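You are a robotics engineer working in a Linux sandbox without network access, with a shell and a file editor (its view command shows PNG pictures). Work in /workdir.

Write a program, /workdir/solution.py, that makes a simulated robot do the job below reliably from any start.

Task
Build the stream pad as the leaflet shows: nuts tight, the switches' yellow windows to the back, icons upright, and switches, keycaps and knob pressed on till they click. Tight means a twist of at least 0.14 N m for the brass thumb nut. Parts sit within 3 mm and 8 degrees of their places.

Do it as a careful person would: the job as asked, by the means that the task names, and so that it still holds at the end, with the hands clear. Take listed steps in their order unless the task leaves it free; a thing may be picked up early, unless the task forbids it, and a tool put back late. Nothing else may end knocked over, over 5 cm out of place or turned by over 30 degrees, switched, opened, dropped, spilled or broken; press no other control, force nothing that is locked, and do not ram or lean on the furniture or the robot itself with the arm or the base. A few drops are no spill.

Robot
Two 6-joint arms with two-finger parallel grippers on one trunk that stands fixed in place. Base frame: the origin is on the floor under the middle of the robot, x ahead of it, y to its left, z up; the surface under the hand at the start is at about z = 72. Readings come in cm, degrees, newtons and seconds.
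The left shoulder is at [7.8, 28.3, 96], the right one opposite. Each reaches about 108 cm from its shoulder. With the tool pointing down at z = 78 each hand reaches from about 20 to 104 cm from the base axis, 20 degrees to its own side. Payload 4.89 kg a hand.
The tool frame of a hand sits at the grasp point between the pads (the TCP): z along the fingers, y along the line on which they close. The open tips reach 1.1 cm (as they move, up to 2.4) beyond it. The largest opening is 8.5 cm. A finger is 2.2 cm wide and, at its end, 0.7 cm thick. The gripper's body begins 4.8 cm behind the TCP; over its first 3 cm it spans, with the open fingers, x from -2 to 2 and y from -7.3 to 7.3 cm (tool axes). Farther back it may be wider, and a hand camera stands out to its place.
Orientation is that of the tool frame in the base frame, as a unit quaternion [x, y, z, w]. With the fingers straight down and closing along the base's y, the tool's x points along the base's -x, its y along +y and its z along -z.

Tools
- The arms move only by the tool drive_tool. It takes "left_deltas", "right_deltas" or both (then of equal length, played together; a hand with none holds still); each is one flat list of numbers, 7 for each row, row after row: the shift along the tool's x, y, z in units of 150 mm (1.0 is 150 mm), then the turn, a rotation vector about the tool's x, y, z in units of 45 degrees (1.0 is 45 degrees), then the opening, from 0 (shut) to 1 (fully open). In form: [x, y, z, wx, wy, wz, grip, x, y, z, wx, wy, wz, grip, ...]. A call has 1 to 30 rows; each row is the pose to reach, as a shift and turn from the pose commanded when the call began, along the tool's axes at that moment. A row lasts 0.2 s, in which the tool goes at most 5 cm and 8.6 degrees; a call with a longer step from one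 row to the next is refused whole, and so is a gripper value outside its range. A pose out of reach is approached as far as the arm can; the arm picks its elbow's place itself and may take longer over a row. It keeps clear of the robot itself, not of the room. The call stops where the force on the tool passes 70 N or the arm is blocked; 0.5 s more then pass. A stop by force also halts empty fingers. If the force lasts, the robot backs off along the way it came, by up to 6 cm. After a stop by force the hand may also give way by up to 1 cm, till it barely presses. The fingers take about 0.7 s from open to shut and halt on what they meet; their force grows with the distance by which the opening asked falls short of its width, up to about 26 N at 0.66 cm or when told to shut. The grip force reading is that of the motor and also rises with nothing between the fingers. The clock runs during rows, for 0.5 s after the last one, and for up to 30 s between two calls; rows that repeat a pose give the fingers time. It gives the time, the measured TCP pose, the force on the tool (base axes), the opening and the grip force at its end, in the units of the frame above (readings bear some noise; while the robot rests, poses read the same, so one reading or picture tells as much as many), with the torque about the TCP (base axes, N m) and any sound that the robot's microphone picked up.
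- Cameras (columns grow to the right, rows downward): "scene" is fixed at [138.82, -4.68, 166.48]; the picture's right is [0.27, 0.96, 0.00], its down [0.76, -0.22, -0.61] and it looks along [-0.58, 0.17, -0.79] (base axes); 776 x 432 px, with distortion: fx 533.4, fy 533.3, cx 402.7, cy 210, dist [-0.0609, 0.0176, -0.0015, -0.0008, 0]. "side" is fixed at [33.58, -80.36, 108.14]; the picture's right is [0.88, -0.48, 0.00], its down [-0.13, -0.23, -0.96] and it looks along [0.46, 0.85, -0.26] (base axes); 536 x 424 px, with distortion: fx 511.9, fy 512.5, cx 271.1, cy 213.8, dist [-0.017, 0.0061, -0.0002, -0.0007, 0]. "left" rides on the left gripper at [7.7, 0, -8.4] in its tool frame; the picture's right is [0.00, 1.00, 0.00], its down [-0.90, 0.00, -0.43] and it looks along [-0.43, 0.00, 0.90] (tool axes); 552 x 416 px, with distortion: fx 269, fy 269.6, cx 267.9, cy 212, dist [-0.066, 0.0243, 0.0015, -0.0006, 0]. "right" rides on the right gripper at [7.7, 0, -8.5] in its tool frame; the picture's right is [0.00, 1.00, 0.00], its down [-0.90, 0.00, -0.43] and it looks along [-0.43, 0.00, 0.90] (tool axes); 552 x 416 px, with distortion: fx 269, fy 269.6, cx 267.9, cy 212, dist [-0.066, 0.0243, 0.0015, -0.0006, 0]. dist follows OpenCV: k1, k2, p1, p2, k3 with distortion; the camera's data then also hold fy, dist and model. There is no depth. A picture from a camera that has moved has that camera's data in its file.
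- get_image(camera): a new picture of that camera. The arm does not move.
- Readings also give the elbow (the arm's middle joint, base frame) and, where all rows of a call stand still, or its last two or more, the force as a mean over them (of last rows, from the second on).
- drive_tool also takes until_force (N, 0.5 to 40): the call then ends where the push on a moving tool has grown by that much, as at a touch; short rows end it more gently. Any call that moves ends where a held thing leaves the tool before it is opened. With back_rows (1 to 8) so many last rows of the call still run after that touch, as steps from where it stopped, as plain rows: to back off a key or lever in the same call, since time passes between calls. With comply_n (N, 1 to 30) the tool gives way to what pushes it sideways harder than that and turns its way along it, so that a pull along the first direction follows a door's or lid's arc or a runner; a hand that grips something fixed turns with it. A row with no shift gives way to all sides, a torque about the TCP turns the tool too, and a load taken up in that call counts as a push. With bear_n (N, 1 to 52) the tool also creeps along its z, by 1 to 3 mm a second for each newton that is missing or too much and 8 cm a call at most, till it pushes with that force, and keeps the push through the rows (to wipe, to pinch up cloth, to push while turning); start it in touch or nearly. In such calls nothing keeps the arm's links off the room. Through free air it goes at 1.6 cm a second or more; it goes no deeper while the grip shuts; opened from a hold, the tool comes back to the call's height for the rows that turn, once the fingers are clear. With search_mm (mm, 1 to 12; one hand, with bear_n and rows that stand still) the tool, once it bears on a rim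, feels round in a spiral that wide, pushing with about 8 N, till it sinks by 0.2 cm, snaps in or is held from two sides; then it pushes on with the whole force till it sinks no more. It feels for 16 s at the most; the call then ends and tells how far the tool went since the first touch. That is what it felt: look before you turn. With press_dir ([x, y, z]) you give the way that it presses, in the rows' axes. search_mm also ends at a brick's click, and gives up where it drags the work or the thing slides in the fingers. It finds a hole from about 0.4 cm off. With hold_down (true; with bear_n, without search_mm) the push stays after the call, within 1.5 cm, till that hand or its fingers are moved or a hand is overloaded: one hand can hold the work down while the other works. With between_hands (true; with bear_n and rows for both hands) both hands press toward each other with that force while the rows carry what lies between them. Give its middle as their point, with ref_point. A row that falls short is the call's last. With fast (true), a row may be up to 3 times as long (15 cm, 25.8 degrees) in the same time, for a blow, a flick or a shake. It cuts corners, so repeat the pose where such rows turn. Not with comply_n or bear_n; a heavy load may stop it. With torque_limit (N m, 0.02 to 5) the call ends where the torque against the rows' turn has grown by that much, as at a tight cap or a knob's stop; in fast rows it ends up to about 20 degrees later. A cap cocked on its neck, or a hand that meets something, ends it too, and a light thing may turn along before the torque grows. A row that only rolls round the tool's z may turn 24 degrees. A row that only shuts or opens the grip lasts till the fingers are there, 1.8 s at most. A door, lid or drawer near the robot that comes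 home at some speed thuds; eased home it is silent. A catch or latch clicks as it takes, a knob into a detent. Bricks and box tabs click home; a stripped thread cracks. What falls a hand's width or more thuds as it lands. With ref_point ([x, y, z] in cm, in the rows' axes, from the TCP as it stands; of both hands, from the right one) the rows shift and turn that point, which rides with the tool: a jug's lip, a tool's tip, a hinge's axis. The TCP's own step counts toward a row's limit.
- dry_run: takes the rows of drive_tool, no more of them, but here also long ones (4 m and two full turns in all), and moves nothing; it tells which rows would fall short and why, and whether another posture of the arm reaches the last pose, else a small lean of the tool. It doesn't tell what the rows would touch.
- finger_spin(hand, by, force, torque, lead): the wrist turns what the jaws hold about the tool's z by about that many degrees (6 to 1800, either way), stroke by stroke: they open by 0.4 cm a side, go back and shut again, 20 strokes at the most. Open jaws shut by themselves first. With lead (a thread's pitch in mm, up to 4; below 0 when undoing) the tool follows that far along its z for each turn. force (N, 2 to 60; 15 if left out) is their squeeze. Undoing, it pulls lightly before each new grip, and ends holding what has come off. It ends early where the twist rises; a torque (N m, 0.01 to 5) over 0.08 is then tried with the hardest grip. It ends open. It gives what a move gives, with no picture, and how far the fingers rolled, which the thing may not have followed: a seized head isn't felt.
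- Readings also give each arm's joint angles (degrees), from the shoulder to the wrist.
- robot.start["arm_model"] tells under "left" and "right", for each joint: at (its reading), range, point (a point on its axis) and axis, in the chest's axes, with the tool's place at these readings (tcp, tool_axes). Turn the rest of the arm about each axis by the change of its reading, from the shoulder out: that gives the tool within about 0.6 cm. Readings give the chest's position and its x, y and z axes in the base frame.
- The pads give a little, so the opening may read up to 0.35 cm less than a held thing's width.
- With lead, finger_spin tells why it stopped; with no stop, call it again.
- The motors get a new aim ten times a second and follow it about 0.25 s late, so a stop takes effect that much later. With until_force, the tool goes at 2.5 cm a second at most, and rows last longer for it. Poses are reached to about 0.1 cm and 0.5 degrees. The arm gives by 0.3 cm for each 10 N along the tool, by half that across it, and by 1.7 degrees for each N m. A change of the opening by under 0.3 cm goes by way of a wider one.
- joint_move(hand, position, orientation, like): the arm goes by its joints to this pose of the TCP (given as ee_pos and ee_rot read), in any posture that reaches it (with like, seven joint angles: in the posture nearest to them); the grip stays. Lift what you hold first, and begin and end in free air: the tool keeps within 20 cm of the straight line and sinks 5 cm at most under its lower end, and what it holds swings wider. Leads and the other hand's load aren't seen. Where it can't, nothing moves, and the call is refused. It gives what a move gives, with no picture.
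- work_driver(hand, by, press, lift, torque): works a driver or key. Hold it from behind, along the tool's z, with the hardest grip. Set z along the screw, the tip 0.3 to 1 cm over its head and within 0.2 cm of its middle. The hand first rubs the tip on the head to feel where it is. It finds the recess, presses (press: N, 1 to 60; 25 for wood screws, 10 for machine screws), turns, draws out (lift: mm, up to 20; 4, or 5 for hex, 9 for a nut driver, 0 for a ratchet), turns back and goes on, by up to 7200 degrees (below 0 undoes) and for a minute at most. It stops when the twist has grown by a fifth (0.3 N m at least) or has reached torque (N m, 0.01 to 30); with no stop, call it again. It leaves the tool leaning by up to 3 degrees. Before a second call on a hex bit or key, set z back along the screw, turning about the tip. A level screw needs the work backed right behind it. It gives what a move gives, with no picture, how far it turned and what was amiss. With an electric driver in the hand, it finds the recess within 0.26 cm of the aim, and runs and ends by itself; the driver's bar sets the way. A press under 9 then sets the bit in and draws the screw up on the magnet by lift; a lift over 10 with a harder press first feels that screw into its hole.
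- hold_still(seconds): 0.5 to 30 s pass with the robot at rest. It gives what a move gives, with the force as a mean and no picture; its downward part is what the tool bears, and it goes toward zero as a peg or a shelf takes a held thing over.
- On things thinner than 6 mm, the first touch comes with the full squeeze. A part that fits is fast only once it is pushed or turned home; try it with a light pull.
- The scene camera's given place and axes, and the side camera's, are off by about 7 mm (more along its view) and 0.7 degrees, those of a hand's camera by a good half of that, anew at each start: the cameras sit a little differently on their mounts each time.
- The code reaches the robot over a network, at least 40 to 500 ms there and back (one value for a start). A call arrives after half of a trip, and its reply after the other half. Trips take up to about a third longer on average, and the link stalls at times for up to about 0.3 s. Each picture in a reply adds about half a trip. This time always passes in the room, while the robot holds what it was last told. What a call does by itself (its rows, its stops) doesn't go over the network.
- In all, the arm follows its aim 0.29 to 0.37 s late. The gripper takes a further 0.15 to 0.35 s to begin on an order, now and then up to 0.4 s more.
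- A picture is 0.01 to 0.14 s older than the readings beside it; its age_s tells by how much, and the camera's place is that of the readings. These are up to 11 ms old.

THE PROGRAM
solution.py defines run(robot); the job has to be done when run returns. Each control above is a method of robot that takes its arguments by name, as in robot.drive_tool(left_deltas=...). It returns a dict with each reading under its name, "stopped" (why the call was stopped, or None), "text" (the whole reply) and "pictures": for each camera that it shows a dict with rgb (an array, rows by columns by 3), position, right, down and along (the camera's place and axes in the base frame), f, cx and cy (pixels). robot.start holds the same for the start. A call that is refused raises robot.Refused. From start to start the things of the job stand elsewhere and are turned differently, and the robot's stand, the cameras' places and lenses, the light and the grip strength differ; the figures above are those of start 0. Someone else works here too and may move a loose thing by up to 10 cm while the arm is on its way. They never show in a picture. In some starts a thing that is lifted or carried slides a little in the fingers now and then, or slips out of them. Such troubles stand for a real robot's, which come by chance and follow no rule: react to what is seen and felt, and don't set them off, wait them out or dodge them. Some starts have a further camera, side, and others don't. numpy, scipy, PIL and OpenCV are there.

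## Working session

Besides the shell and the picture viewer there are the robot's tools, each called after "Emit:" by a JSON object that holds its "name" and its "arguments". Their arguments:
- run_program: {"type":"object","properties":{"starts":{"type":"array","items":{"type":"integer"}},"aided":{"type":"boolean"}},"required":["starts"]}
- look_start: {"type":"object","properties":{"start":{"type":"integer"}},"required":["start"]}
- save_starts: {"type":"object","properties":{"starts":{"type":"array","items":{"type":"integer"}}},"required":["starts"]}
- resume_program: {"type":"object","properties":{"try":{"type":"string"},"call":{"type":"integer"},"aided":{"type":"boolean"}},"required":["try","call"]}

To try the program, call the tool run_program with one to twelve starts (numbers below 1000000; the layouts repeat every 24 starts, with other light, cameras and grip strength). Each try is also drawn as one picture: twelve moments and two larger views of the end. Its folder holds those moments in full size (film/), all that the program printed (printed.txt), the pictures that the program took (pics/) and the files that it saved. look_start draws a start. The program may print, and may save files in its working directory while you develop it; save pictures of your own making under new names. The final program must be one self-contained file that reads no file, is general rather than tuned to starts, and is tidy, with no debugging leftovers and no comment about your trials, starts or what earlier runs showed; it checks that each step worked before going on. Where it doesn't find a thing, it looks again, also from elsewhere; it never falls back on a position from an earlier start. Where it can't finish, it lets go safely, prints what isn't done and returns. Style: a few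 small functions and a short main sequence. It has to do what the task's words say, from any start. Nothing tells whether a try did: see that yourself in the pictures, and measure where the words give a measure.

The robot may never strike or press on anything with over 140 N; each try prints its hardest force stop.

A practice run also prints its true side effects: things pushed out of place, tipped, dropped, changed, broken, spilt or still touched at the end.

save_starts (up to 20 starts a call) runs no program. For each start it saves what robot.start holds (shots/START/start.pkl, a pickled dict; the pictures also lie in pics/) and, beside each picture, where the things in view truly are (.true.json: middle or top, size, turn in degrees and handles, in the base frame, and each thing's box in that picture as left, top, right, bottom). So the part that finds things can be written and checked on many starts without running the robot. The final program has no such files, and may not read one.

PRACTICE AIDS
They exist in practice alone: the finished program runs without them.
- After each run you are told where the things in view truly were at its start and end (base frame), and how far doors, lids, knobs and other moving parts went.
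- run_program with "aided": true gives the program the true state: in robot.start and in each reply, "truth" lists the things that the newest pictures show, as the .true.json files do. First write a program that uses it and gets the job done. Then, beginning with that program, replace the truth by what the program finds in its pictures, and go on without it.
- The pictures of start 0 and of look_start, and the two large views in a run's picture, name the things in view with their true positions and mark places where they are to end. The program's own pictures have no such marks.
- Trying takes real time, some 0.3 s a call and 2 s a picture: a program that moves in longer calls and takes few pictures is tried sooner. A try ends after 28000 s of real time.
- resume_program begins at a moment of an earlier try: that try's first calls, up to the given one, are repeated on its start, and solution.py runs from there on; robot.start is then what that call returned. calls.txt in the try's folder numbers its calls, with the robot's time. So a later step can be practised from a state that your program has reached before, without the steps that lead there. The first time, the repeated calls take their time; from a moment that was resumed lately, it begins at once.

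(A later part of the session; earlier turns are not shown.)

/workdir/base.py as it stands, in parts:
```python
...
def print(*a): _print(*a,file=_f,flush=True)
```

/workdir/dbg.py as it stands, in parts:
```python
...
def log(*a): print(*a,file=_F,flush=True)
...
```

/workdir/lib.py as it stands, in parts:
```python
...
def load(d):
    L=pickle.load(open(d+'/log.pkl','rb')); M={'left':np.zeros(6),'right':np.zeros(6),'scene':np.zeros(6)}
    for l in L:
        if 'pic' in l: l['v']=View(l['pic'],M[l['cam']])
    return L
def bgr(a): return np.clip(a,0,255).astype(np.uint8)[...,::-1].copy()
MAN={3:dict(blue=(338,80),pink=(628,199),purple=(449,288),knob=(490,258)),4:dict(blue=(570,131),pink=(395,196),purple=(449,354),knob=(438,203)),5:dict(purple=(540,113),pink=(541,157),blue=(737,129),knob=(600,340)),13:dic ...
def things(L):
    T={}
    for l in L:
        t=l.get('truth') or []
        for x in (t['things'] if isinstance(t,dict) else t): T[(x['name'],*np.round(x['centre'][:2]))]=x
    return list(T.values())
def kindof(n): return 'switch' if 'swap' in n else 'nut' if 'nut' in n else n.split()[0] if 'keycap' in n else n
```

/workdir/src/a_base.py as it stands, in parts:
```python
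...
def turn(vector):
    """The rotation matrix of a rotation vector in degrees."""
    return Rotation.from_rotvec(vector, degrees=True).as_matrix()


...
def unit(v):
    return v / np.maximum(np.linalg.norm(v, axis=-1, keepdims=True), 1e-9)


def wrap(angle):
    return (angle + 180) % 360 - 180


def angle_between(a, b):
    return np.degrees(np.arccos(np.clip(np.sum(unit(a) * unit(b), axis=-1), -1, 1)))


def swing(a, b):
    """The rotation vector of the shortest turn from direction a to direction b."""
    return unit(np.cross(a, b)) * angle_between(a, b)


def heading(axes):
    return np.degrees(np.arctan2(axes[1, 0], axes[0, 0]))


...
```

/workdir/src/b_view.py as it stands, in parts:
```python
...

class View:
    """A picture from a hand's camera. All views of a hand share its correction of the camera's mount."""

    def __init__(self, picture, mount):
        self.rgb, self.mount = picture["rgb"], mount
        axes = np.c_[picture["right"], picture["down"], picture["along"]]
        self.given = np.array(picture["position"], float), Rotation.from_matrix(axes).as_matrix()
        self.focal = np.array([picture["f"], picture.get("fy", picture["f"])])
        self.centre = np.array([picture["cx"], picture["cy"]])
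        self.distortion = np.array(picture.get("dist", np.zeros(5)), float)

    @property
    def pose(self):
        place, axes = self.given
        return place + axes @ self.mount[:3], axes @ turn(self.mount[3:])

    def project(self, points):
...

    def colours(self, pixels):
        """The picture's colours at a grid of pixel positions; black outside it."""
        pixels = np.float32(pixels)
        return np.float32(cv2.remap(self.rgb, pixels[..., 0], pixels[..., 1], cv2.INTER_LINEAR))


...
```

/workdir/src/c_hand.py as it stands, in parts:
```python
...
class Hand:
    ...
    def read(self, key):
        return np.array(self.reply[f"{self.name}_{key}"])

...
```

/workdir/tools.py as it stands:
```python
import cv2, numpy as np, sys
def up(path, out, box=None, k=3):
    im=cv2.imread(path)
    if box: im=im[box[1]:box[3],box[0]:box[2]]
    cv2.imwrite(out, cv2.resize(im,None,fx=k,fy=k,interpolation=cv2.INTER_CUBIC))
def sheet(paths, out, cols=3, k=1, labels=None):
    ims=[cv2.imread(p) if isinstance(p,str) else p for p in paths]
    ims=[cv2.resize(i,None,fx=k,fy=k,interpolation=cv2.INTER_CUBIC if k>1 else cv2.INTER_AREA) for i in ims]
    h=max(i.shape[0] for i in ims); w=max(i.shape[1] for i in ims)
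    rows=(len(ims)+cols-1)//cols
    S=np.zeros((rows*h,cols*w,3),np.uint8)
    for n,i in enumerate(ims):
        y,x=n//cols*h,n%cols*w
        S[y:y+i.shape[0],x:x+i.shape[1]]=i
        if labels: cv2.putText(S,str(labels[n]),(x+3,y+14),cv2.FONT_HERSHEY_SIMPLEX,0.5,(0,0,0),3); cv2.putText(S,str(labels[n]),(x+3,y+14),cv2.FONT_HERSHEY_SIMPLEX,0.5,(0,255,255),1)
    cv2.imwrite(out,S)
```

View /workdir/tmp/a.png

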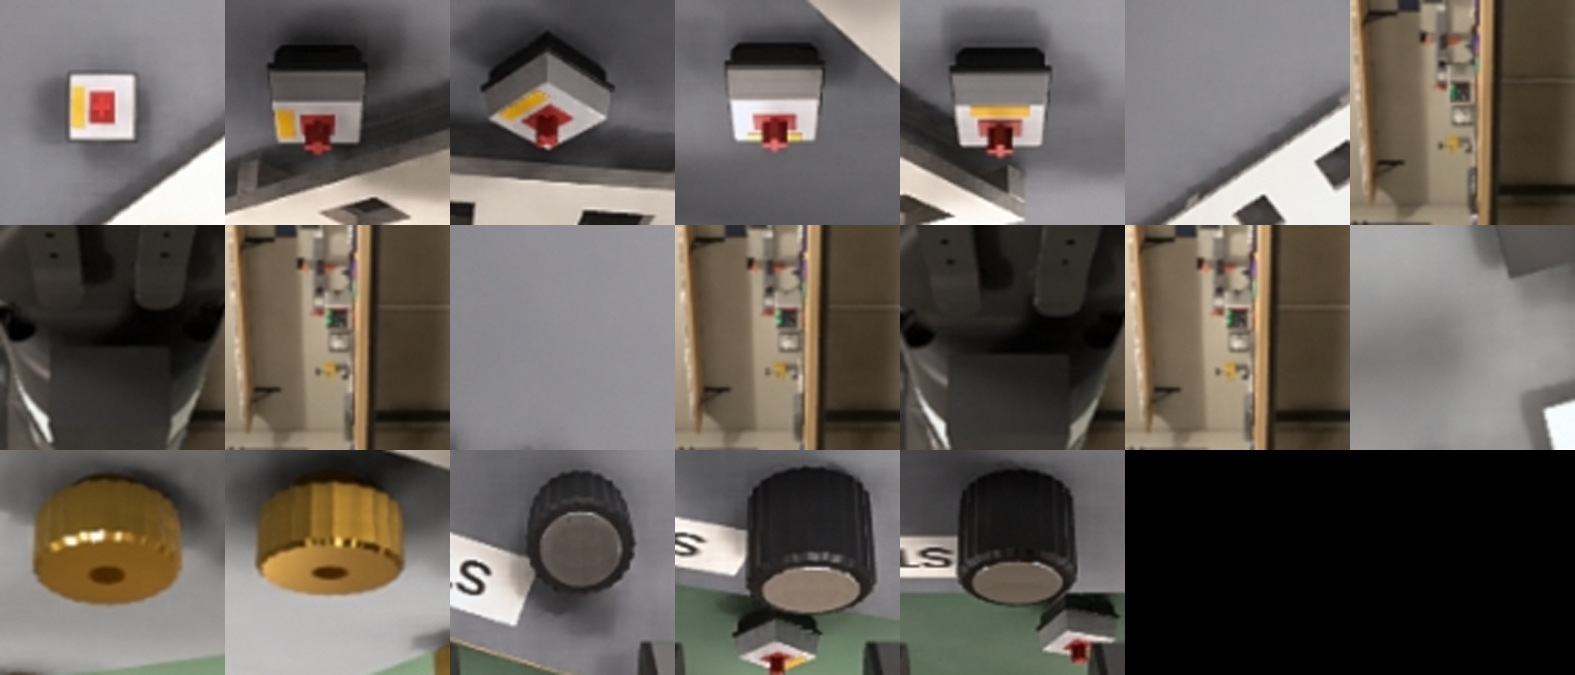

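```bash
cd /workdir && python3 - <<'E'
s=open('src/b_view.py').read()
s=s.replace('''        self.distortion = np.array(picture.get("dist", np.zeros(5)), float)
''','''        self.distortion = np.array(picture.get("dist", np.zeros(5)), float)
        self.grey = board_colour(self.rgb)
''')
s=s.replace('''class View:''','''def board_colour(rgb):
    """The colour of the grey work board in a picture; all other colours are told relative to it."""
    pixels = rgb[::3, ::3].reshape(-1, 3) + 1.0
    red, green, blue = pixels.T
    grey = (abs(red / green - 1) < 0.12) & (abs(blue / green - 1.07) < 0.2) & (abs(green - 135) < 62)
    return np.float32(np.median(pixels[grey], axis=0) if grey.sum() > 300 else (125, 127, 135))


class View:''')
s=s.replace('''    def colours(self, pixels):
        """The picture's colours at a grid of pixel positions; black outside it."""
        pixels = np.float32(pixels)
        return np.float32(cv2.remap(self.rgb, pixels[..., 0], pixels[..., 1], cv2.INTER_LINEAR))
''','''    def colours(self, pixels):
        """The colours at a grid of pixel positions."""
        u, v = np.moveaxis(np.float32(pixels), -1, 0)
        return cv2.remap(self.rgb, u.copy(), v.copy(), cv2.INTER_CUBIC, borderMode=cv2.BORDER_REPLICATE) / self.grey
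''')
open('src/b_view.py','w').write(s)
E
cat > src/d_shapes.py <<'E'


# ---------------------------------------------------------------- what the small parts look like

# Each material runs from its colour in shade to its colour in full light, relative to the board's.
MATERIALS = {
    "black": [(0.08, 0.08, 0.08), (0.5, 0.5, 0.47)],
    "white": [(1.4, 1.37, 1.3), (2.3, 2.25, 2.1)],
    "housing": [(0.75, 0.74, 0.7), (1.9, 1.87, 1.75)],
    "steel": [(0.55, 0.55, 0.47), (1.0, 0.95, 0.9), (2.3, 2.25, 2.1)],
    "window": [(1.4, 1.1, 0.45), (2.0, 1.6, 0.65), (2.0, 1.75, 1.0)],
    "stem": [(0.6, 0.15, 0.15), (1.5, 0.5, 0.45), (1.7, 0.85, 0.8)],
    "brass": [(0.3, 0.22, 0.05), (0.75, 0.5, 0.13), (1.4, 0.95, 0.3), (2.2, 1.8, 0.7), (2.6, 2.4, 1.6)],
    "red": [(0.7, 0.22, 0.2), (1.75, 0.65, 0.6)],
    "orange": [(0.9, 0.45, 0.18), (2.1, 1.13, 0.55)],
    "yellow": [(0.9, 0.72, 0.2), (2.1, 1.72, 0.65)],
    "green": [(0.27, 0.58, 0.3), (0.72, 1.37, 0.8)],
    "blue": [(0.2, 0.36, 0.6), (0.63, 0.97, 1.5)],
    "purple": [(0.48, 0.32, 0.6), (1.2, 0.86, 1.48)],
    "pink": [(0.95, 0.55, 0.56), (2.1, 1.3, 1.33)],
}

# The icons' outlines in mm, to the right and upward on an upright keycap.
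ICONS = {
    "yellow": [(-4.2, 0.8), (-3, 3), (0, 3.9), (3, 3), (4.2, 0.8), (3, -1.4), (-0.5, -2.2), (-3.6, -4.2), (-3, -1.4)],
    "orange": [(0, 4.3), (3.8, 0), (1.5, 0), (1.5, -4.2), (-1.5, -4.2), (-1.5, 0), (-3.8, 0)],
    "red": [(-4.4, 2.6), (1.4, 2.6), (1.4, 0.4), (4.4, 2.5), (4.4, -2.5), (1.4, -0.4), (1.4, -2.6), (-4.4, -2.6)],
    "pink": [(0, 2.4), (2, 3.8), (4, 2.6), (4, 0.6), (0, -4.2), (-4, 0.6), (-4, 2.6), (-2, 3.8)],
    "purple": [(0, 4.3), (3.6, 2.4), (1.2, 1.4), (1.2, -3), (-1, -4.4), (-3, -3.4), (-2.6, -1.2), (0, -0.6)],
    "blue": [(-4.2, 1.6), (-2, 1.6), (1.2, 4), (1.2, 1.5), (3.8, 2), (3.8, -2), (1.2, -1.5), (1.2, -4), (-2, -1.6),
             (-4.2, -1.6)],
    "green": [(-2.8, 3.9), (4, 0), (-2.8, -3.9)],
}


def sphere_points(count):
    k = np.arange(count) + 0.5
    z, angle = 1 - 2 * k / count, k * np.pi * (3 - 5 ** 0.5)
    return np.c_[np.sqrt(1 - z * z) * np.cos(angle), np.sqrt(1 - z * z) * np.sin(angle), z]


DIRECTIONS = np.float32(sphere_points(160))


class Shape:
    """A square or round part as a cloud of surface points about its middle; x is its back and z its top.

    The profile lists (half width, height, material up to here) from the middle of the foot to that of the top.
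    A mark is (material, height, outline).
    """

    def __init__(self, square, profile, marks=(), spacing=0.09):
        self.square, self.height = square, profile[-1][1]
        self.radii, self.levels = np.array([row[:2] for row in profile]).T - [[0], [self.height / 2]]
        rings = [ring for k in range(1, len(profile)) for ring in self.rings(k, profile[k][2], spacing)]
        points, normals, names = (np.concatenate(column) for column in zip(*rings))
        for name, level, outline in marks:
            inside = [cv2.pointPolygonTest(np.float32(outline) / 10, (-y, x), False) > 0 for x, y, _ in points]
            names[inside & (abs(points[:, 2] + self.height / 2 - level) < 0.01)] = name
        order = np.random.default_rng(0).permutation(len(points))
        self.points, self.normals = np.float32(points[order]), np.float32(normals[order])
        self.materials, self.material = np.unique(names[order], return_inverse=True)
        ahead = self.points + 0.3 * spacing * unit(self.normals)
        self.seen = ~np.any([self.contains(ahead + d * DIRECTIONS[:, None]) for d in (0.1, 0.25, 0.45, 0.7)], axis=0)

    def rings(self, k, material, spacing):
        """Rings of points on one step of the profile, with normals as long as the area they stand for."""
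        (r0, r1), (z0, z1) = self.radii[k - 1:k + 1], self.levels[k - 1:k + 1]
        rows = max(round(np.hypot(r1 - r0, z1 - z0) / spacing), 1)
        for share in (np.arange(rows) + 0.5) / rows:
            r, z = r0 + (r1 - r0) * share, z0 + (z1 - z0) * share
            count = 4 * max(round(2 * r / spacing), 1)
            angle = (np.arange(count) + 0.5) / count * 2 * np.pi
            facing = np.pi / 2 * (angle // (np.pi / 2) + 1) if self.square else angle
            across = r * (angle % (np.pi / 2) / (np.pi / 4) - 1) * self.square
            out, along = np.c_[np.cos(facing), np.sin(facing)], np.c_[-np.sin(facing), np.cos(facing)]
            share_of_ring = r * (8 if self.square else 2 * np.pi) / count / rows
            yield (np.c_[r * out + across[:, None] * along, np.full(count, z)],
                   np.c_[(z1 - z0) * out, np.full(count, r0 - r1)] * share_of_ring, np.full(count, material, "U8"))

    def half_width(self, level):
        return np.interp(level, self.levels + 1e-6 * np.arange(len(self.levels)), self.radii, left=0, right=0)

    def contains(self, points):
        return np.linalg.norm(points[..., :2], np.inf if self.square else 2, -1) < self.half_width(points[..., 2])


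def keycap(colour):
    ink = "black" if colour in ("yellow", "pink") else "white"
    return Shape(True, [(0, 0, ""), (0.9, 0, colour), (0.75, 0.95, colour), (0, 0.95, colour)],
                 [(ink, 0.95, ICONS[colour])])


SHAPES = {
    "switch": Shape(True, [(0, 0, ""), (0.58, 0, "black"), (0.69, 0.2, "black"), (0.69, 0.5, "black"),
                           (0.78, 0.5, "black"), (0.78, 0.6, "black"), (0.74, 0.6, "black"), (0.68, 1.17, "housing"),
                           (0.17, 1.17, "white"), (0.17, 1.6, "stem"), (0, 1.6, "stem")],
                    [("stem", 1.17, [(-3.6, -2.7), (3.6, -2.7), (3.6, 2.7), (-3.6, 2.7)]),
                     ("window", 1.17, [(-4.6, 3.6), (4.6, 3.6), (4.6, 6.4), (-4.6, 6.4)])]),
    "nut": Shape(False, [(0, 0, ""), (0.65, 0, "brass"), (0.65, 0.5, "brass"), (1.1, 0.5, "brass"),
                         (1.1, 1.4, "brass"), (0, 1.4, "brass")]),
    "knob": Shape(False, [(0, 0, ""), (0.95, 0, "black"), (0.92, 1.6, "black"), (0.75, 1.7, "black"),
                          (0, 1.7, "steel")]),
    **{colour: keycap(colour) for colour in ICONS},
}
E
cat > src/e_fit.py <<'E'


# ---------------------------------------------------------------- measuring a part's pose

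def tones(colours):
    """Colours as brightness and two tints, scaled so that a distance of one is a visible difference."""
    red, green, blue = np.moveaxis(colours, -1, 0)
    light = (red + green + blue) / 3 + 0.35
    return np.float32(np.stack([np.log(light) / 0.11, (red - green) / light / 0.085, (blue - green) / light / 0.085], -1))


def likeness(picture, samples):
    """For each pixel, how like the nearest of the sample colours it is, from 0 to 1."""
    picture, samples = tones(picture), tones(np.array(samples))
    squares = (picture ** 2).sum(-1) + np.min((samples ** 2).sum(-1) - 2 * picture @ samples.T, axis=-1)
    return 1 / (1 + squares / 3) ** 3


def shades(material, view):
    stops = MATERIALS[material]
    return np.minimum(np.concatenate([np.linspace(a, b, 7) for a, b in zip(stops, stops[1:])]), 255 / view.grey)


class Sight:
    """The patch of a view round a point, and how much each of its pixels speaks for each material."""
    HALF, PIXEL = 2.9, 0.04

    def __init__(self, view, middle):
        self.view, self.eye = view, view.pose[0]
        self.range, ahead = np.linalg.norm(middle - self.eye), unit(middle - self.eye)
        down = unit(np.cross(ahead, view.pose[1][:, 0]))
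        self.axes = np.c_[np.cross(down, ahead), down, ahead]
        ticks = np.arange(-self.HALF, self.HALF + 0.01, self.PIXEL)
        grid = np.stack(np.meshgrid(ticks, ticks), -1)
        self.colours = view.colours(view.project(middle + grid @ self.axes.T[:2]))
        self.radius = np.linalg.norm(grid, axis=-1)
        ring = self.colours[::3, ::3][abs(self.radius[::3, ::3] - 2.35) < 0.55]
        cv2.setRNGSeed(0)
        _, labels, palette = cv2.kmeans(ring, 8, None, (cv2.TERM_CRITERIA_MAX_ITER, 8, 0), 1, cv2.KMEANS_PP_CENTERS)
        shares = np.minimum(np.bincount(labels.ravel(), minlength=8) / len(ring) * 10, 1)
        self.ground = np.max([share * likeness(self.colours, np.outer((0.7, 0.85, 1), colour))
                              for share, colour in zip(shares, palette)], axis=0)
        self.maps = {}

    def evidence(self, shape):
        if shape not in self.maps:
            likes = np.array([likeness(self.colours, shades(name, self.view)) for name in shape.materials])
            votes = (likes - self.ground) / (np.maximum(likes.max(0), self.ground) + 0.03)
            self.maps[shape] = np.float32([cv2.GaussianBlur(vote, (0, 0), 0.9) for vote in votes])
        return self.maps[shape]

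    def score(self, shape, places, turns, count=None):
        """The area in square cm over which the picture agrees with each pose, less that where it doesn't."""
        points, normals, maps = shape.points[:count], shape.normals[:count], self.evidence(shape)
        toward = np.float32(unit(((self.eye - places)[:, None] @ turns)[:, 0]))
        areas = np.maximum(toward @ normals.T, 0) * shape.seen[np.argmax(toward @ DIRECTIONS.T, 1), :count]
        local = np.float32(self.axes.T @ turns) @ points.T + np.float32((places - self.eye) @ self.axes)[..., None]
        scale = np.float32(self.range) / local[:, 2]
        u, v = (np.clip((local[:, k] * scale + self.HALF) / self.PIXEL + 0.5, 0, len(maps[0]) - 1).astype(np.int32)
                for k in (0, 1))
        votes = maps[shape.material[:count], v, u]
        return (votes * areas * scale ** 2).sum(1) * len(shape.points) / len(points)


def total_score(sights, shape, places, turns, count=None):
    return np.mean([sight.score(shape, places, turns, count) for sight in sights], axis=0)


def climb(sights, shape, places, turns, steps, shifts=np.eye(3), spins=np.eye(3), count=None, brood=24):
    """Improve each pose by ever smaller random steps along the given shifts and about the given axes."""
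    rng = np.random.default_rng(0)
    for step in steps:
        shift = rng.normal(size=(len(places), brood, len(shifts))) @ shifts * step
        spin = rng.normal(size=(len(places), brood, len(spins))) @ spins * step * 70
        shift[:, 0] = spin[:, 0] = 0
        tried = (places[:, None] + shift).reshape(-1, 3), turn(spin.reshape(-1, 3)) @ turns.repeat(brood, 0)
        scores = total_score(sights, shape, *tried, count).reshape(-1, brood)
        weights = np.exp(-np.argsort(np.argsort(-scores), 1) / (0.12 * brood))[..., None]
        weights /= weights.sum(1, keepdims=True)
        places, turns = places + (weights * shift).sum(1), turn((weights * spin).sum(1)) @ turns
    scores = total_score(sights, shape, places, turns, count)
    order = np.argsort(-scores)
    return scores[order], places[order], turns[order]


def fit_pose(sights, shape, middle):
    """The score and the pose that best explain the sights, however the part lies."""
    spins = turn(np.outer(np.arange(0, 360, 22.5) if shape.square else [0], Z))
    turns = (turn(swing(Z, np.r_[[Z], DIRECTIONS[::2]].astype(float)[:, None] * 1)[:, 0])[:, None] @ spins).reshape(-1, 3, 3)
    places = np.tile(middle, (len(turns), 1))
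    best = np.argsort(-total_score(sights, shape, places, turns, 300))[:24]
    _, places, turns = climb(sights, shape, places[best], turns[best], np.geomspace(0.2, 0.08, 6), count=400)
    places, turns = places[:4], turns[:4]
    if shape.square:
        quarters = turn(np.outer((0, 90, 180, 270), Z))
        places, turns = places.repeat(4, 0), (turns[:, None] @ quarters).reshape(-1, 3, 3)
        best = np.argsort(-total_score(sights, shape, places, turns))[:5]
        places, turns = places[best], turns[best]
    scores, places, turns = climb(sights, shape, places, turns, np.geomspace(0.08, 0.02, 10))
    return scores[0], places[0], turns[0]
E
python3 - <<'E'
s=open('/workdir/src/a_base.py').read()
s=s.replace("return unit(np.cross(a, b)) * angle_between(a, b)","return unit(np.cross(a, b)) * angle_between(a, b)[..., None]")
open('/workdir/src/a_base.py','w').write(s)
s=open('/workdir/src/e_fit.py').read()
s=s.replace("turn(swing(Z, np.r_[[Z], DIRECTIONS[::2]].astype(float)[:, None] * 1)[:, 0])","turn(swing(Z, np.r_[[Z], sphere_points(80)]))")
open('/workdir/src/e_fit.py','w').write(s)
E
cat >> lib.py <<'E'
PAL=dict(black=(0,0,0),white=(255,255,255),housing=(170,170,170),steel=(200,200,255),window=(255,220,0),stem=(255,0,0),brass=(200,150,0),red=(255,0,0),orange=(255,128,0),yellow=(255,255,0),green=(0,255,0),blue=(0,80,255),purple=(160,0,255),pink=(255,150,180))
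def draw(s,shape,p,R,k=1):
    a=np.clip(s.colours*120,0,255).astype(np.uint8); b=(a*.5+40).astype(np.uint8)
    t=unit((s.eye-p)@R); vis=(shape.normals@t>0)&shape.seen[np.argmax(DIRECTIONS@t)]
    q=(shape.points@R.T+p-s.eye)@s.axes; uv=((q[:,:2]*s.range/q[:,2:]+s.HALF)/s.PIXEL+.5).astype(int).clip(0,len(a)-1)
    for (u,v),m in zip(uv[vis],shape.material[vis]): b[v,u]=PAL[shape.materials[m]]
    e=s.evidence(shape).max(0); c=np.repeat(np.clip(e*127+128,0,255)[...,None],3,2)
    return bgr(np.concatenate([x[25:-25,25:-25] for x in (a,b,c)],1))
def tiltyaw(R): return angle_between(R[:,2],Z), wrap(heading(turn(-swing(Z,R[:,2]))@R)-90)
E
cat > t9.py <<'E'
t0=__import__('time').time()
from lib import *
print('import',time.time()-t0,{k:len(s.points) for k,s in SHAPES.items()})
ims=[];lab=[]
for s in (3,4,5,13,15,20):
    L=load(f'runs/014_start{s}'); C=[l for l in L if l['tag']=='close']; done=set()
    for l in C:
        t=l['part']; key=tuple(t['centre'])
        if key in done: continue
        done.add(key); V=[m['v'] for m in C if tuple(m['part']['centre'])==key]; k=kindof(t['name']); c=np.array(t['centre'])
        # stand in for the mount calibration: shift each view so that the truth is on the blob
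        t0=time.time(); S=[Sight(v,c) for v in V]; sc,p,R=fit_pose(S,SHAPES[k],c); ti,ya=tiltyaw(R)
        bad=abs(ti-t['tilt'])>10 or (k!='nut' and t['tilt']<50 and abs(wrap(ya-t['yaw']))>6)
        if bad or t['tilt']>10:
            print(s,k,len(V),'sc %.2f'%sc,p-c,'tilt %.0f/%d yaw %.0f/%d'%(ti,t['tilt'],ya,t['yaw']),'%.2fs'%(time.time()-t0),'BAD'*int(bad))
            ims.append(np.concatenate([draw(x,SHAPES[k],p,R) for x in S],0)); lab.append(f'{s} {k}')
sheet(ims[:20],'tmp/a.png',5,1.1,lab)
E
python3 t9.py
```

```text
import 0.8135983943939209 {'switch': 1400, 'nut': 2448, 'knob': 2384, 'yellow': 1472, 'orange': 1472, 'red': 1472, 'pink': 1472, 'purple': 1472, 'blue': 1472, 'green': 1472}
3 yellow 2 sc 2.68 [ 0.07 -0.02 -0.26] tilt 5/0 yaw 158/-22 0.11s BAD
3 switch 2 sc 1.06 [-0.   -0.01 -0.28] tilt 11/0 yaw -22/-23 0.12s BAD
3 red 2 sc 2.31 [-0.03 -0.05 -0.24] tilt 37/32 yaw 107/112 0.10s 
3 orange 2 sc 2.59 [-0.04 -0.08 -0.15] tilt 13/0 yaw -44/-45 0.11s BAD
3 nut 2 sc 3.56 [-0.   -0.07 -0.16] tilt 19/0 yaw -78/-38 0.10s BAD
3 switch 2 sc 1.72 [-0.13 -0.   -0.32] tilt 151/143 yaw -135/42 0.13s 
3 switch 2 sc 1.12 [-0.03 -0.01 -0.21] tilt 14/0 yaw 54/51 0.11s BAD
3 nut 2 sc 3.77 [-0.1  -0.03 -0.09] tilt 33/0 yaw -101/-149 0.13s BAD
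4 green 2 sc 2.25 [ 0.03 -0.02 -0.02] tilt 12/0 yaw 140/139 0.10s BAD
4 switch 2 sc 0.03 [ 0.15 -0.18 -0.1 ] tilt 43/17 yaw 71/69 0.11s BAD
4 orange 2 sc 2.32 [ 0.06 -0.06 -0.03] tilt 13/0 yaw 94/95 0.10s BAD
4 switch 2 sc 0.75 [ 0.15  0.01 -0.16] tilt 11/0 yaw -130/-128 0.11s BAD
4 yellow 2 sc 2.14 [ 0.19 -0.01  0.01] tilt 18/23 yaw 146/-126 0.10s BAD
4 red 2 sc 1.70 [ 0.17  0.21 -0.04] tilt 27/0 yaw -89/-93 0.10s BAD
4 nut 2 sc 3.03 [0.09 0.22 0.21] tilt 37/0 yaw -85/1 0.10s BAD
4 nut 2 sc 2.09 [0.35 0.18 0.01] tilt 96/90 yaw -79/56 0.10s 
5 switch 2 sc 1.34 [-0.15  0.12 -0.35] tilt 13/0 yaw -155/-154 0.11s BAD
5 switch 2 sc 1.58 [-0.08  0.12 -0.24] tilt 101/101 yaw -123/-117 0.11s 
5 switch 2 sc 0.25 [-0.12  0.09 -0.45] tilt 13/0 yaw -66/-65 0.11s BAD
5 nut 2 sc 2.89 [-0.09  0.15 -0.29] tilt 15/0 yaw -107/123 0.10s BAD
5 switch 2 sc 0.72 [-0.06  0.15 -0.36] tilt 11/0 yaw 146/145 0.11s BAD
5 orange 2 sc 1.76 [ 0.05  0.26 -0.52] tilt 27/29 yaw 64/142 0.10s BAD
5 nut 2 sc 2.77 [ 0.2   0.24 -0.35] tilt 75/0 yaw -48/125 0.11s BAD
13 green 2 sc 1.16 [ 0.4  -0.21 -0.19] tilt 20/0 yaw 99/4 0.10s BAD
13 switch 2 sc 0.65 [-0.17 -0.29  0.05] tilt 124/143 yaw 80/11 0.11s BAD
13 switch 2 sc 0.15 [ 0.05 -0.35 -0.21] tilt 27/0 yaw 119/110 0.11s BAD
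13 yellow 2 sc 1.37 [ 0.04 -0.38 -0.44] tilt 63/0 yaw -145/134 0.10s BAD
13 switch 2 sc -0.13 [ 0.15 -0.59 -0.21] tilt 68/0 yaw 91/93 0.12s BAD
13 switch 2 sc 1.27 [ 0.08 -0.17 -0.69] tilt 10/0 yaw -138/-140 0.11s BAD
13 nut 2 sc 3.29 [ 0.19 -0.16 -0.31] tilt 67/0 yaw -60/6 0.10s BAD
15 switch 2 sc 1.12 [ 0.06 -0.12  0.03] tilt 12/0 yaw 84/84 0.11s BAD
15 yellow 2 sc 2.33 [ 0.11 -0.09 -0.07] tilt 13/0 yaw -99/-96 0.10s BAD
15 switch 2 sc 0.76 [ 0.15 -0.12 -0.13] tilt 14/0 yaw 10/12 0.11s BAD
15 green 2 sc 2.22 [ 0.16 -0.02 -0.13] tilt 26/34 yaw -10/-100 0.10s BAD
15 switch 2 sc 0.66 [ 0.07 -0.16  0.4 ] tilt 5/0 yaw -76/-70 0.11s BAD
15 red 2 sc 2.04 [ 0.09 -0.16  0.52] tilt 26/0 yaw 43/-131 0.10s BAD
15 orange 2 sc 2.34 [ 0.05 -0.16  0.48] tilt 18/0 yaw 123/-55 0.10s BAD
15 nut 2 sc 2.99 [ 0.06 -0.12  0.64] tilt 47/0 yaw -105/5 0.10s BAD
15 nut 2 sc 2.83 [ 0.06 -0.13  0.61] tilt 47/0 yaw -85/137 0.10s BAD
20 orange 2 sc 2.02 [0.1  0.21 0.21] tilt 99/99 yaw 11/97 0.10s 
20 switch 2 sc 0.81 [-0.04  0.08  0.18] tilt 14/0 yaw 132/130 0.11s BAD
20 switch 2 sc 1.53 [ 0.06  0.2  -0.1 ] tilt 97/101 yaw -42/-34 0.12s 
20 switch 2 sc 0.82 [0.07 0.14 0.16] tilt 29/0 yaw 162/159 0.11s BAD
20 switch 2 sc 0.68 [ 0.02 -0.14  0.1 ] tilt 18/0 yaw 37/35 0.11s BAD
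20 green 2 sc 1.69 [ 0.04 -0.19  0.02] tilt 13/0 yaw 30/123 0.10s BAD
20 yellow 2 sc 1.83 [ 0.04 -0.18  0.04] tilt 20/0 yaw 159/-20 0.11s BAD
20 nut 2 sc 2.78 [ 0.12 -0.18  0.31] tilt 83/0 yaw -77/-49 0.10s BAD
20 nut 2 sc 2.79 [ 0.05 -0.13  0.24] tilt 48/0 yaw -109/-121 0.10s BAD
```

```bash
cd /workdir && cat > src/f_slabs.py <<'E'


# ---------------------------------------------------------------- measuring the flat things

class Slab:
    """A flat, oblong thing. Its pose is that of the middle of its top; a hole is (x, y, half width, is round)."""

    def __init__(self, size, rise, colour, holes=(), ground=(1, 1, 1)):
        self.half, self.thickness, self.rise = np.array(size[:2]) / 2, size[2], rise
        self.colour, self.ground, self.holes = colour, ground, list(holes)

    def template(self, step):
        x, y = np.meshgrid(*(ticks(half + 1, step) for half in self.half), indexing="ij")
        image = np.where(((abs(x) < self.half[0]) & (abs(y) < self.half[1]))[..., None], self.colour, self.ground)
        for hx, hy, half, _ in self.holes:
            image[np.maximum(abs(x - hx), abs(y - hy)) < half] = 0.3
        return cv2.GaussianBlur(np.float32(image), (0, 0), 0.7)

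    def edges(self):
        """Points on the outline and on the holes' rims, and the edge's direction at each."""
        rows = []
        for x, y, half, is_round in [(0, 0, self.half, False)] + self.holes:
            half = np.r_[half * np.ones(2), 0]
            for out, along in turn(np.outer(np.arange(0, 360, 30 if is_round else 90), Z)).transpose(0, 2, 1)[:, :2]:
                spots = [0] if is_round else ticks(abs(along) @ half - 0.25, 0.25)
                rows += [np.r_[(x, y, 0) + out * half + along * spot, along] for spot in spots]
        return np.hsplit(np.array(rows), 2)


def ticks(half, step):
    return np.arange(-(half // step), half // step + 1) * step


KEYS = [np.array([x, y]) for x in (1.2, -1.2) for y in (-3.6, -1.2, 1.2, 3.6)]
STUDS = [np.array([0, 7.0]), np.array([0, -7.0])]
STUD_HOLES = [(*stud, 0.29, True) for stud in STUDS]
KEY_HOLES = [(*key, 0.71, False) for key in KEYS]
TABLE_COLOUR = (0.62, 0.78, 0.6)
BOARD = Slab((32, 76, 0.9), 0, (1, 1, 1), ground=TABLE_COLOUR)
CASE = Slab((7, 17.4, 1.6), 1.6, (0.35, 0.65, 1.2))
HOLDER = Slab((7.2, 14.4, 1.18), 1.18, (1.7, 1.65, 1.5), [(*key * 1.5, 0.72, False) for key in KEYS])
TRAY = Slab((18, 15, 3.5), 2.6, (1.7, 1.4, 0.4), ground=TABLE_COLOUR)
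CIRCUIT = Slab((5.4, 16, 0.16), 1.16, (0.5, 1.05, 0.6), STUD_HOLES)
FOAM = Slab((5.4, 16, 0.33), 1.33, (0.48, 0.48, 0.46), STUD_HOLES + KEY_HOLES)
PLATE = Slab((5.4, 16, 0.15), 1.15, (1.4, 1.38, 1.3), STUD_HOLES + [(*KEYS[0], 0.4, True)] + KEY_HOLES[1:])
CLEAR_ROWS = 245


def plan_view(views, middle, half, step):
    """The level plane round a point, pieced together from the views; rows run along x and columns along y."""
    x, y = np.meshgrid(ticks(half[0], step), ticks(half[1], step), indexing="ij")
    points = middle + np.stack([x, y, 0 * x], -1)
    pixels = [view.project(points) for view in views]
    nearest = np.argmin([abs(p[..., 1] - CLEAR_ROWS / 2 - 10) for p in pixels], axis=0)
    return sum(view.colours(p) * (nearest == k)[..., None] for k, (view, p) in enumerate(zip(views, pixels)))


def spot(views, slab, middle, half, step=0.2):
    """Search round a point for a slab. Returns how well its picture matches, and its pose."""
    image, template = tones(plan_view(views, middle, half, step)), tones(slab.template(step))
    centre, best = (np.array(image.shape[:2]) - 1) / 2, (-1, None)
    for yaw in range(-24, 25, 3):
        spin = cv2.getRotationMatrix2D(centre[::-1], -yaw, 1)
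        turned = cv2.warpAffine(image, spin, image.shape[1::-1], borderMode=cv2.BORDER_REPLICATE)
        _, match, _, corner = cv2.minMaxLoc(cv2.matchTemplate(turned, template, cv2.TM_CCOEFF_NORMED))
        if match > best[0]:
            offset = (corner[::-1] + (np.array(template.shape[:2]) - 1) / 2 - centre) * step
            best = match, (middle + turn(yaw * Z) @ np.r_[offset, 0], turn(yaw * Z))
    return best


def edge_misses(view, slab, pose, reach):
    """Find the slab's edges near where the pose puts them. Returns the function: pose -> misses in pixels."""
    points, directions = slab.edges()
    pixels = view.project(pose[0] + points @ pose[1].T)
    along = unit(view.project(pose[0] + (points + 0.01 * directions) @ pose[1].T) - pixels)
    across, offsets = along[:, ::-1] * (1, -1), ticks(reach + 1, 0.25)
    strips = sum(view.colours((pixels + k * along)[:, None] + offsets[:, None] * across[:, None]) for k in (-1, 0, 1))
    change = np.linalg.norm(strips[:, 6:] - strips[:, :-6], axis=2) / 3
    peak = np.clip(change.argmax(1), 1, change.shape[1] - 2)
    before, top, after = (change[np.arange(len(peak)), peak + k] for k in (-1, 0, 1))
    found = pixels + across * (offsets[peak + 3] + (before - after) / (before - 2 * top + after - 1e-6) / 8)[:, None]
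    good = (top > 0.13) & (top >= before) & (top >= after) & (abs(pixels - view.centre) < view.centre - 12).all(1)
    return lambda place, axes: np.sum((view.project(place + points @ axes.T) - found) * across, 1)[good]


def moved(pose, values, shifts, spins):
    return pose[0] + values[:len(shifts)] @ shifts, turn(values[len(shifts):] @ spins) @ pose[1]


def refine(view, slab, pose, shifts=(X, Y), spins=(Z,), reaches=(5, 3, 1.5)):
    """Fit a slab's pose to its edges. Returns the share of its edges that were found in place, and the pose."""
    for reach in reaches:
        misses = edge_misses(view, slab, pose, reach)
        fit = least_squares(lambda v: np.r_[misses(*moved(pose, v, shifts, spins)), 0.1 * v],
                            np.zeros(len(shifts) + len(spins)), loss="cauchy", f_scale=reach / 4)
        pose = moved(pose, fit.x, shifts, spins)
    return np.sum(abs(misses(*pose)) < 0.7) / len(slab.edges()[0]), pose


def fit_mount(views, slab, pose):
    """Correct the camera's mount so that all views agree on the slab. Returns the median miss and the slab's pose."""
    mount = views[0].mount
    poses = [refine(view, slab, spot([view], slab, pose[0], slab.half + 3.5, 0.12)[1])[1] for view in views]
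    for _ in range(3):
        misses = [edge_misses(view, slab, seen, 1.5) for view, seen in zip(views, poses)]

        def all_misses(values):
            mount[:] = values[:6]
            now = moved(pose, values[6:], np.eye(3), [Z])
            return np.concatenate([miss(*now) for miss in misses] + [2 * mount])

        fit = least_squares(all_misses, np.r_[mount, np.zeros(4)], loss="soft_l1", f_scale=0.3)
        mount[:], pose = fit.x[:6], moved(pose, fit.x[6:], np.eye(3), [Z])
        poses = [pose] * len(views)
    return np.median(abs(fit.fun)), pose
E
cat > t10.py <<'E'
from lib import *
PCB={3:(76.7,24.5),4:(66.7,34.5),5:(66.7,24.5),13:(71.7,39.5),15:(76.7,44.5),20:(66.7,34.5)}
for s,p in PCB.items():
    L=load(f'runs/014_start{s}'); V=[l['v'] for l in L if l['tag']=='survey']; c=np.r_[np.array(p)+[4.47,-28.03],72.9]; t0=time.time(); o=[]
    for n in 'BOARD CASE HOLDER TRAY CIRCUIT FOAM PLATE'.split():
        sl=globals()[n]; m,(P,A)=spot(V,sl,np.array([80,0,72.9+sl.rise]),(28,60),.3); o.append('%s %.2f %.1f,%.1f,%.0f'%(n[:2],m,*(P-c)[:2],heading(A)))
    print(s,' | '.join(o),'%.1fs'%(time.time()-t0))
L=load('runs/004_start0'); print([(l['tag'],l['cam']) for l in L])
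for tag,sl,c in (('cal',PLATE,[89.7,29.5,74.05]),('holder',HOLDER,[86.15,-28.4,74.08])):
    V=[l['v'] for l in L if l['tag'].startswith(tag)]
    for W in (V,V[:5],V[::2]):
        W[0].mount[:]=0; t0=time.time(); m,(P,A)=fit_mount(W,sl,(np.array(c)+.3,np.eye(3))); print(len(W),'%.2f'%m,P,heading(A).round(2),W[0].mount,'%.1fs'%(time.time()-t0))
E
python3 t10.py
```

```text
3 BO 0.23 4.8,-0.1,0 | CA 0.78 0.5,0.0,3 | HO 0.84 10.5,-29.8,0 | TR 0.50 0.5,-50.3,-15 | CI 0.84 -4.5,27.5,0 | FO 0.73 4.8,27.6,3 | PL 0.71 14.1,27.2,0 1.5s
4 BO 0.27 4.3,0.1,0 | CA 0.66 0.1,0.1,0 | HO 0.81 9.7,-29.9,0 | TR 0.76 1.0,-51.8,0 | CI 0.43 -14.0,20.5,0 | FO 0.72 4.3,27.8,3 | PL 0.76 13.3,28.0,0 1.4s
5 BO 0.30 4.6,0.2,0 | CA 0.76 0.3,0.1,3 | HO 0.91 10.0,-29.5,0 | TR 0.39 1.2,-49.9,9 | CI 0.43 -13.4,-25.6,0 | FO 0.69 4.4,27.8,-3 | PL 0.64 13.1,27.9,-3 1.5s
13 BO 0.26 4.7,-0.1,0 | CA 0.82 0.5,-0.4,0 | HO 0.82 9.5,-29.8,0 | TR 0.68 0.8,-52.6,0 | CI 0.59 -4.3,27.5,0 | FO 0.78 4.7,27.8,0 | PL 0.46 14.0,27.5,0 1.3s
15 BO 0.26 4.8,-0.3,0 | CA 0.75 0.6,0.7,3 | HO 0.78 9.6,-30.0,0 | TR 0.73 0.9,-51.4,-3 | CI 0.86 -4.1,28.1,3 | FO 0.77 4.6,28.3,3 | PL 0.40 13.8,28.2,0 1.3s
20 BO 0.29 4.6,-0.2,0 | CA 0.65 1.0,0.7,0 | HO 0.82 10.3,-29.9,0 | TR 0.74 1.6,-52.1,0 | CI 0.44 -12.6,-13.5,-3 | FO 0.77 5.2,28.3,-3 | PL 0.65 13.6,28.3,0 1.3s
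[('cal', 'left'), ('cal', 'left'), ('cal', 'left'), ('cal', 'left'), ('cal', 'left'), ('cal', 'left'), ('cal', 'left'), ('cal', 'left'), ('cal', 'left'), ('cal', 'left'), ('cal', 'left'), ('cal', 'left'), ('cal', 'left'), ('cal', 'left'), ('case', 'right'), ('case', 'right'), ('case', 'right'), ('case', 'right'), ('case', 'right'), ('case', 'right'), ('case', 'right'), ('case', 'right'), ('case', 'right'), ('case', 'right'), ('case', 'right'), ('case', 'right'), ('case', 'right'), ('case', 'right'), ('case', 'right'), ('holder', 'right'), ('holder', 'right'), ('holder', 'right'), ('holder', 'right'), ('holder', 'right'), ('holder', 'right'), ('holder', 'right')]
14 0.18 [89.65 29.5  74.  ] 0.02 [ 0.07  0.37  0.77 -0.15 -0.12  0.07] 1.3s
5 0.18 [89.63 29.54 73.95] 0.09 [ 0.08  0.43  0.81  0.03 -0.07  0.02] 0.5s
7 0.19 [89.65 29.51 73.97] 0.04 [ 0.1   0.4   0.8  -0.1  -0.18  0.01] 0.6s
7 0.13 [ 86.15 -28.4   74.09] 0.1 [0.26 0.09 0.22 0.04 0.11 0.15] 0.6s
5 0.12 [ 86.15 -28.4   74.08] 0.3 [ 0.24  0.11  0.24  0.1   0.18 -0.02] 0.5s
4 0.14 [ 86.15 -28.39  74.12] 0.03 [0.3  0.13 0.2  0.13 0.   0.19] 0.4s
```

```bash
cd /workdir && cat > t11.py <<'E'
from lib import *
ims=[]
for s,p in {4:(66.7,34.5),5:(66.7,24.5),3:(76.7,24.5),15:(76.7,44.5)}.items():
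    L=load(f'runs/014_start{s}'); V=[l['v'] for l in L if l['tag']=='survey']
    im=plan_view(V,np.r_[p[0]+9,p[1],74.06],(20,14),.1); ims.append(bgr(im*120))
    g=plan_view(V,np.r_[p,74.06],(2.5,7),.2); print(s,np.median(g,(0,1)),[v.grey for v in V[3:]])
sheet(ims,'tmp/a.png',4,1)
E
python3 t11.py
```

```text
4 [0.9  1.13 0.95] [array([128., 128., 130.], dtype=float32), array([123., 123., 123.], dtype=float32), array([135., 134., 134.], dtype=float32)]
5 [0.75 1.04 0.84] [array([138., 139., 130.], dtype=float32), array([138., 139., 129.], dtype=float32), array([128., 128., 117.], dtype=float32)]
3 [0.42 0.94 0.56] [array([119., 122., 135.], dtype=float32), array([130., 133., 146.], dtype=float32), array([120., 120., 130.], dtype=float32)]
15 [0.42 0.86 0.53] [array([140., 142., 151.], dtype=float32), array([143., 146., 155.], dtype=float32), array([159. , 161. , 169.5], dtype=float32)]
```

View /workdir/tmp/a.png

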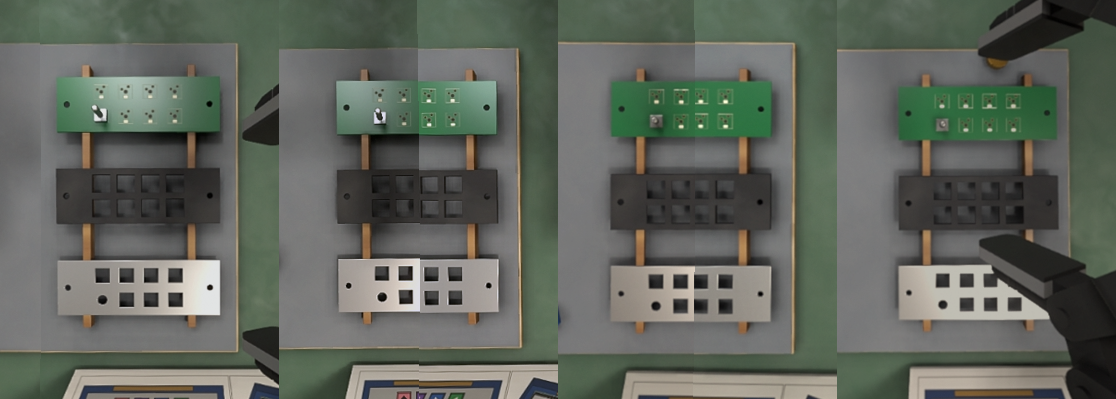

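```bash
cd /workdir && python3 - <<'E'
s=open('src/f_slabs.py').read()
s=s.replace("STUD_HOLES + KEY_HOLES)","STUD_HOLES + [(*key, 0.88, False) for key in KEYS])")
s=s.replace("CIRCUIT = Slab((5.4, 16, 0.16), 1.16, (0.5, 1.05, 0.6)","CIRCUIT = Slab((5.4, 16, 0.16), 1.16, (0.6, 1.1, 0.7)")
s=s.replace('''def refine(view, slab, pose, shifts=(X, Y), spins=(Z,), reaches=(5, 3, 1.5)):
    """Fit a slab's pose to its edges. Returns the share of its edges that were found in place, and the pose."""
    for reach in reaches:
        misses = edge_misses(view, slab, pose, reach)
''','''def refine(views, slab, pose, shifts=(X, Y), spins=(Z,), reaches=(5, 3, 1.5)):
    """Fit a slab's pose to its edges. Returns the share of its edges that were found in place, and the pose."""
    for reach in reaches:
        misses = edge_misses(views, slab, pose, reach)
''')
s=s.replace('''def edge_misses(view, slab, pose, reach):
    """Find the slab's edges near where the pose puts them. Returns the function: pose -> misses in pixels."""
''','''def find_edges(view, slab, pose, reach):
    """The slab's edge points that show near where the pose puts them, their pixels and the edges' normals."""
''')
s=s.replace('''    return lambda place, axes: np.sum((view.project(place + points @ axes.T) - found) * across, 1)[good]
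''','''    return view, points[good], found[good], across[good]


def edge_misses(edges, pose):
    return np.concatenate([np.sum((view.project(pose[0] + points @ pose[1].T) - found) * across, 1)
                           for view, points, found, across in edges])
''')
s=s.replace("misses = edge_misses(views, slab, pose, reach)","edges = [find_edges(view, slab, pose, reach) for view in views]")
s=s.replace("misses(*moved(pose, v, shifts, spins)), 0.1 * v]","edge_misses(edges, moved(pose, v, shifts, spins)), 0.1 * v]")
s=s.replace("np.sum(abs(misses(*pose)) < 0.7) / len(slab.edges()[0]), pose","np.sum(abs(edge_misses(edges, pose)) < 0.7) / len(slab.points) / len(views), pose")
s=s.replace("refine(view, slab, spot","refine([view], slab, spot")
s=s.replace("misses = [edge_misses(view, slab, seen, 1.5) for view, seen in zip(views, poses)]","edges = [find_edges(view, slab, seen, 1.5) for view, seen in zip(views, poses)]")
s=s.replace('''            now = moved(pose, values[6:], np.eye(3), [Z])
            return np.concatenate([miss(*now) for miss in misses] + [2 * mount])''','''            return np.r_[edge_misses(edges, moved(pose, values[6:], np.eye(3), [Z])), 2 * mount]''')
s=s.replace("    points, directions = slab.edges()\n","    points, directions = slab.points, slab.directions\n")
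s=s.replace("self.colour, self.ground, self.holes = colour, ground, list(holes)\n","self.colour, self.ground, self.holes = colour, ground, list(holes)\n        self.points, self.directions = self.edges()\n")
open('src/f_slabs.py','w').write(s)
E
cat > src/g_detect.py <<'E'


# ---------------------------------------------------------------- finding the loose parts

def disc(image, radius):
    """The image's mean over a disc of so many pixels round each pixel."""
    kernel = np.float32(np.hypot(*np.meshgrid(ticks(radius, 1), ticks(radius, 1))) <= radius)
    return cv2.filter2D(image, -1, kernel / kernel.sum())


def blobs(view, level, step=0.16):
    """Yields the places of part-sized spots in a view from above, and the kinds of part that their colours suit."""
    middle = np.r_[view.pose[0][:2], level]
    half = (view.pose[0][2] - level) * np.array([1.0, 0.8])
    image = np.float32(plan_view([view], middle, half, step))
    ground = cv2.medianBlur(np.uint8(np.clip(image * 100, 0, 255)), 35) / np.float32(100)
    apart = np.min([np.linalg.norm(tones(image) - tones(ground * shade), axis=-1) for shade in (0.72, 0.86, 1.0)], 0)
    shown = {name: likeness(image, shades(name, view)) * np.clip(apart - 1.2, 0, 1) for name in MATERIALS}
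    cover = {}
    for kind, shape in SHAPES.items():
        own = np.max([shown[name] for name in shape.materials if name in ("black", "stem", "window", "brass", kind)
                      and (kind in ("switch", "knob") or name != "black")], axis=0)
        cover[kind] = disc(own, 1.0 / step) * 1.6 - disc(own, 2.2 / step) * 2.0
    strength = cv2.GaussianBlur(np.max(list(cover.values()), axis=0), (0, 0), 2)
    peaks = (strength == cv2.dilate(strength, np.ones((13, 13)))) & (strength > 0.06)
    for row, column in np.argwhere(peaks):
        place = middle + np.r_[(np.array([row, column]) - (np.array(strength.shape) - 1) / 2) * step, 0]
        u, v = view.project(place)
        if 12 < u < view.rgb.shape[1] - 12 and 12 < v < CLEAR_ROWS:
            yield place, [kind for kind in SHAPES if cover[kind][row, column] > 0.4 * strength[row, column]], strength[row, column]
E
cat > t12.py <<'E'
from lib import *
ims=[]
PCB={3:(76.7,24.5),4:(66.7,34.5),5:(66.7,24.5),13:(71.7,39.5),15:(76.7,44.5),20:(66.7,34.5)}
for s in MAN:
    L=load(f'runs/014_start{s}'); V=[l['v'] for l in L if l['tag']=='survey']; t0=time.time()
    P=[(k,np.array([110-r/7,58-c/7,72.9])) for k,(c,r) in MAN[s].items()]+[(kindof(t['name']),np.array(t['centre'])) for t in things(L) if t['size'][0]<4 and t['size'][1]<4]
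    B=[b for v in V for b in blobs(v,73.3)]
    o=[]
    for k,p in P:
        m=[b for b in B if np.linalg.norm((b[0]-p)[:2])<1.7 and k in b[1]]
        if not m or max(b[2] for b in m)<.2: o.append(k+' '+','.join('%.2f'%b[2] for b in m))
    F=[b for b in B if min(np.linalg.norm((b[0]-p)[:2]) for k,p in P)>1.7]
    print(s,len(P),len(B),'false',len(F),'weak',o,'%.1fs'%(time.time()-t0))
    im=bgr(plan_view(V,np.array([80,0,73.3]),(29,58),1/7)*120)
    for b in B: cv2.circle(im,(int((b[0][1]+58)*7),int((b[0][0]-51)*7)),int(3+b[2]*20),(0,0,255) if any(b is f for f in F) else (0,255,0),1)
    ims.append(im)
sheet(ims[1:5],'tmp/a.png',2,1)
E
python3 t12.py
```

```text
3 17 95 false 68 weak ['switch 0.08', 'switch 0.09,0.14', 'switch 0.13', 'switch 0.15,0.10', 'switch 0.09,0.15', 'switch 0.07,0.12'] 1.4s
4 17 103 false 77 weak ['switch 0.10', 'switch 0.16', 'switch 0.08,0.13', 'switch 0.13'] 1.4s
5 17 115 false 86 weak ['switch 0.10', 'switch 0.09,0.17', 'switch 0.17,0.13', 'switch 0.14,0.18'] 1.3s
13 17 106 false 77 weak ['switch ', 'switch ', 'switch '] 1.2s
15 17 104 false 76 weak ['nut ', 'switch ', 'switch ', 'switch 0.15', 'switch 0.10', 'switch 0.09', 'switch 0.20', 'switch 0.11,0.14'] 1.3s
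20 17 113 false 84 weak ['switch 0.07', 'switch 0.07,0.10', 'switch 0.09'] 1.4s
```

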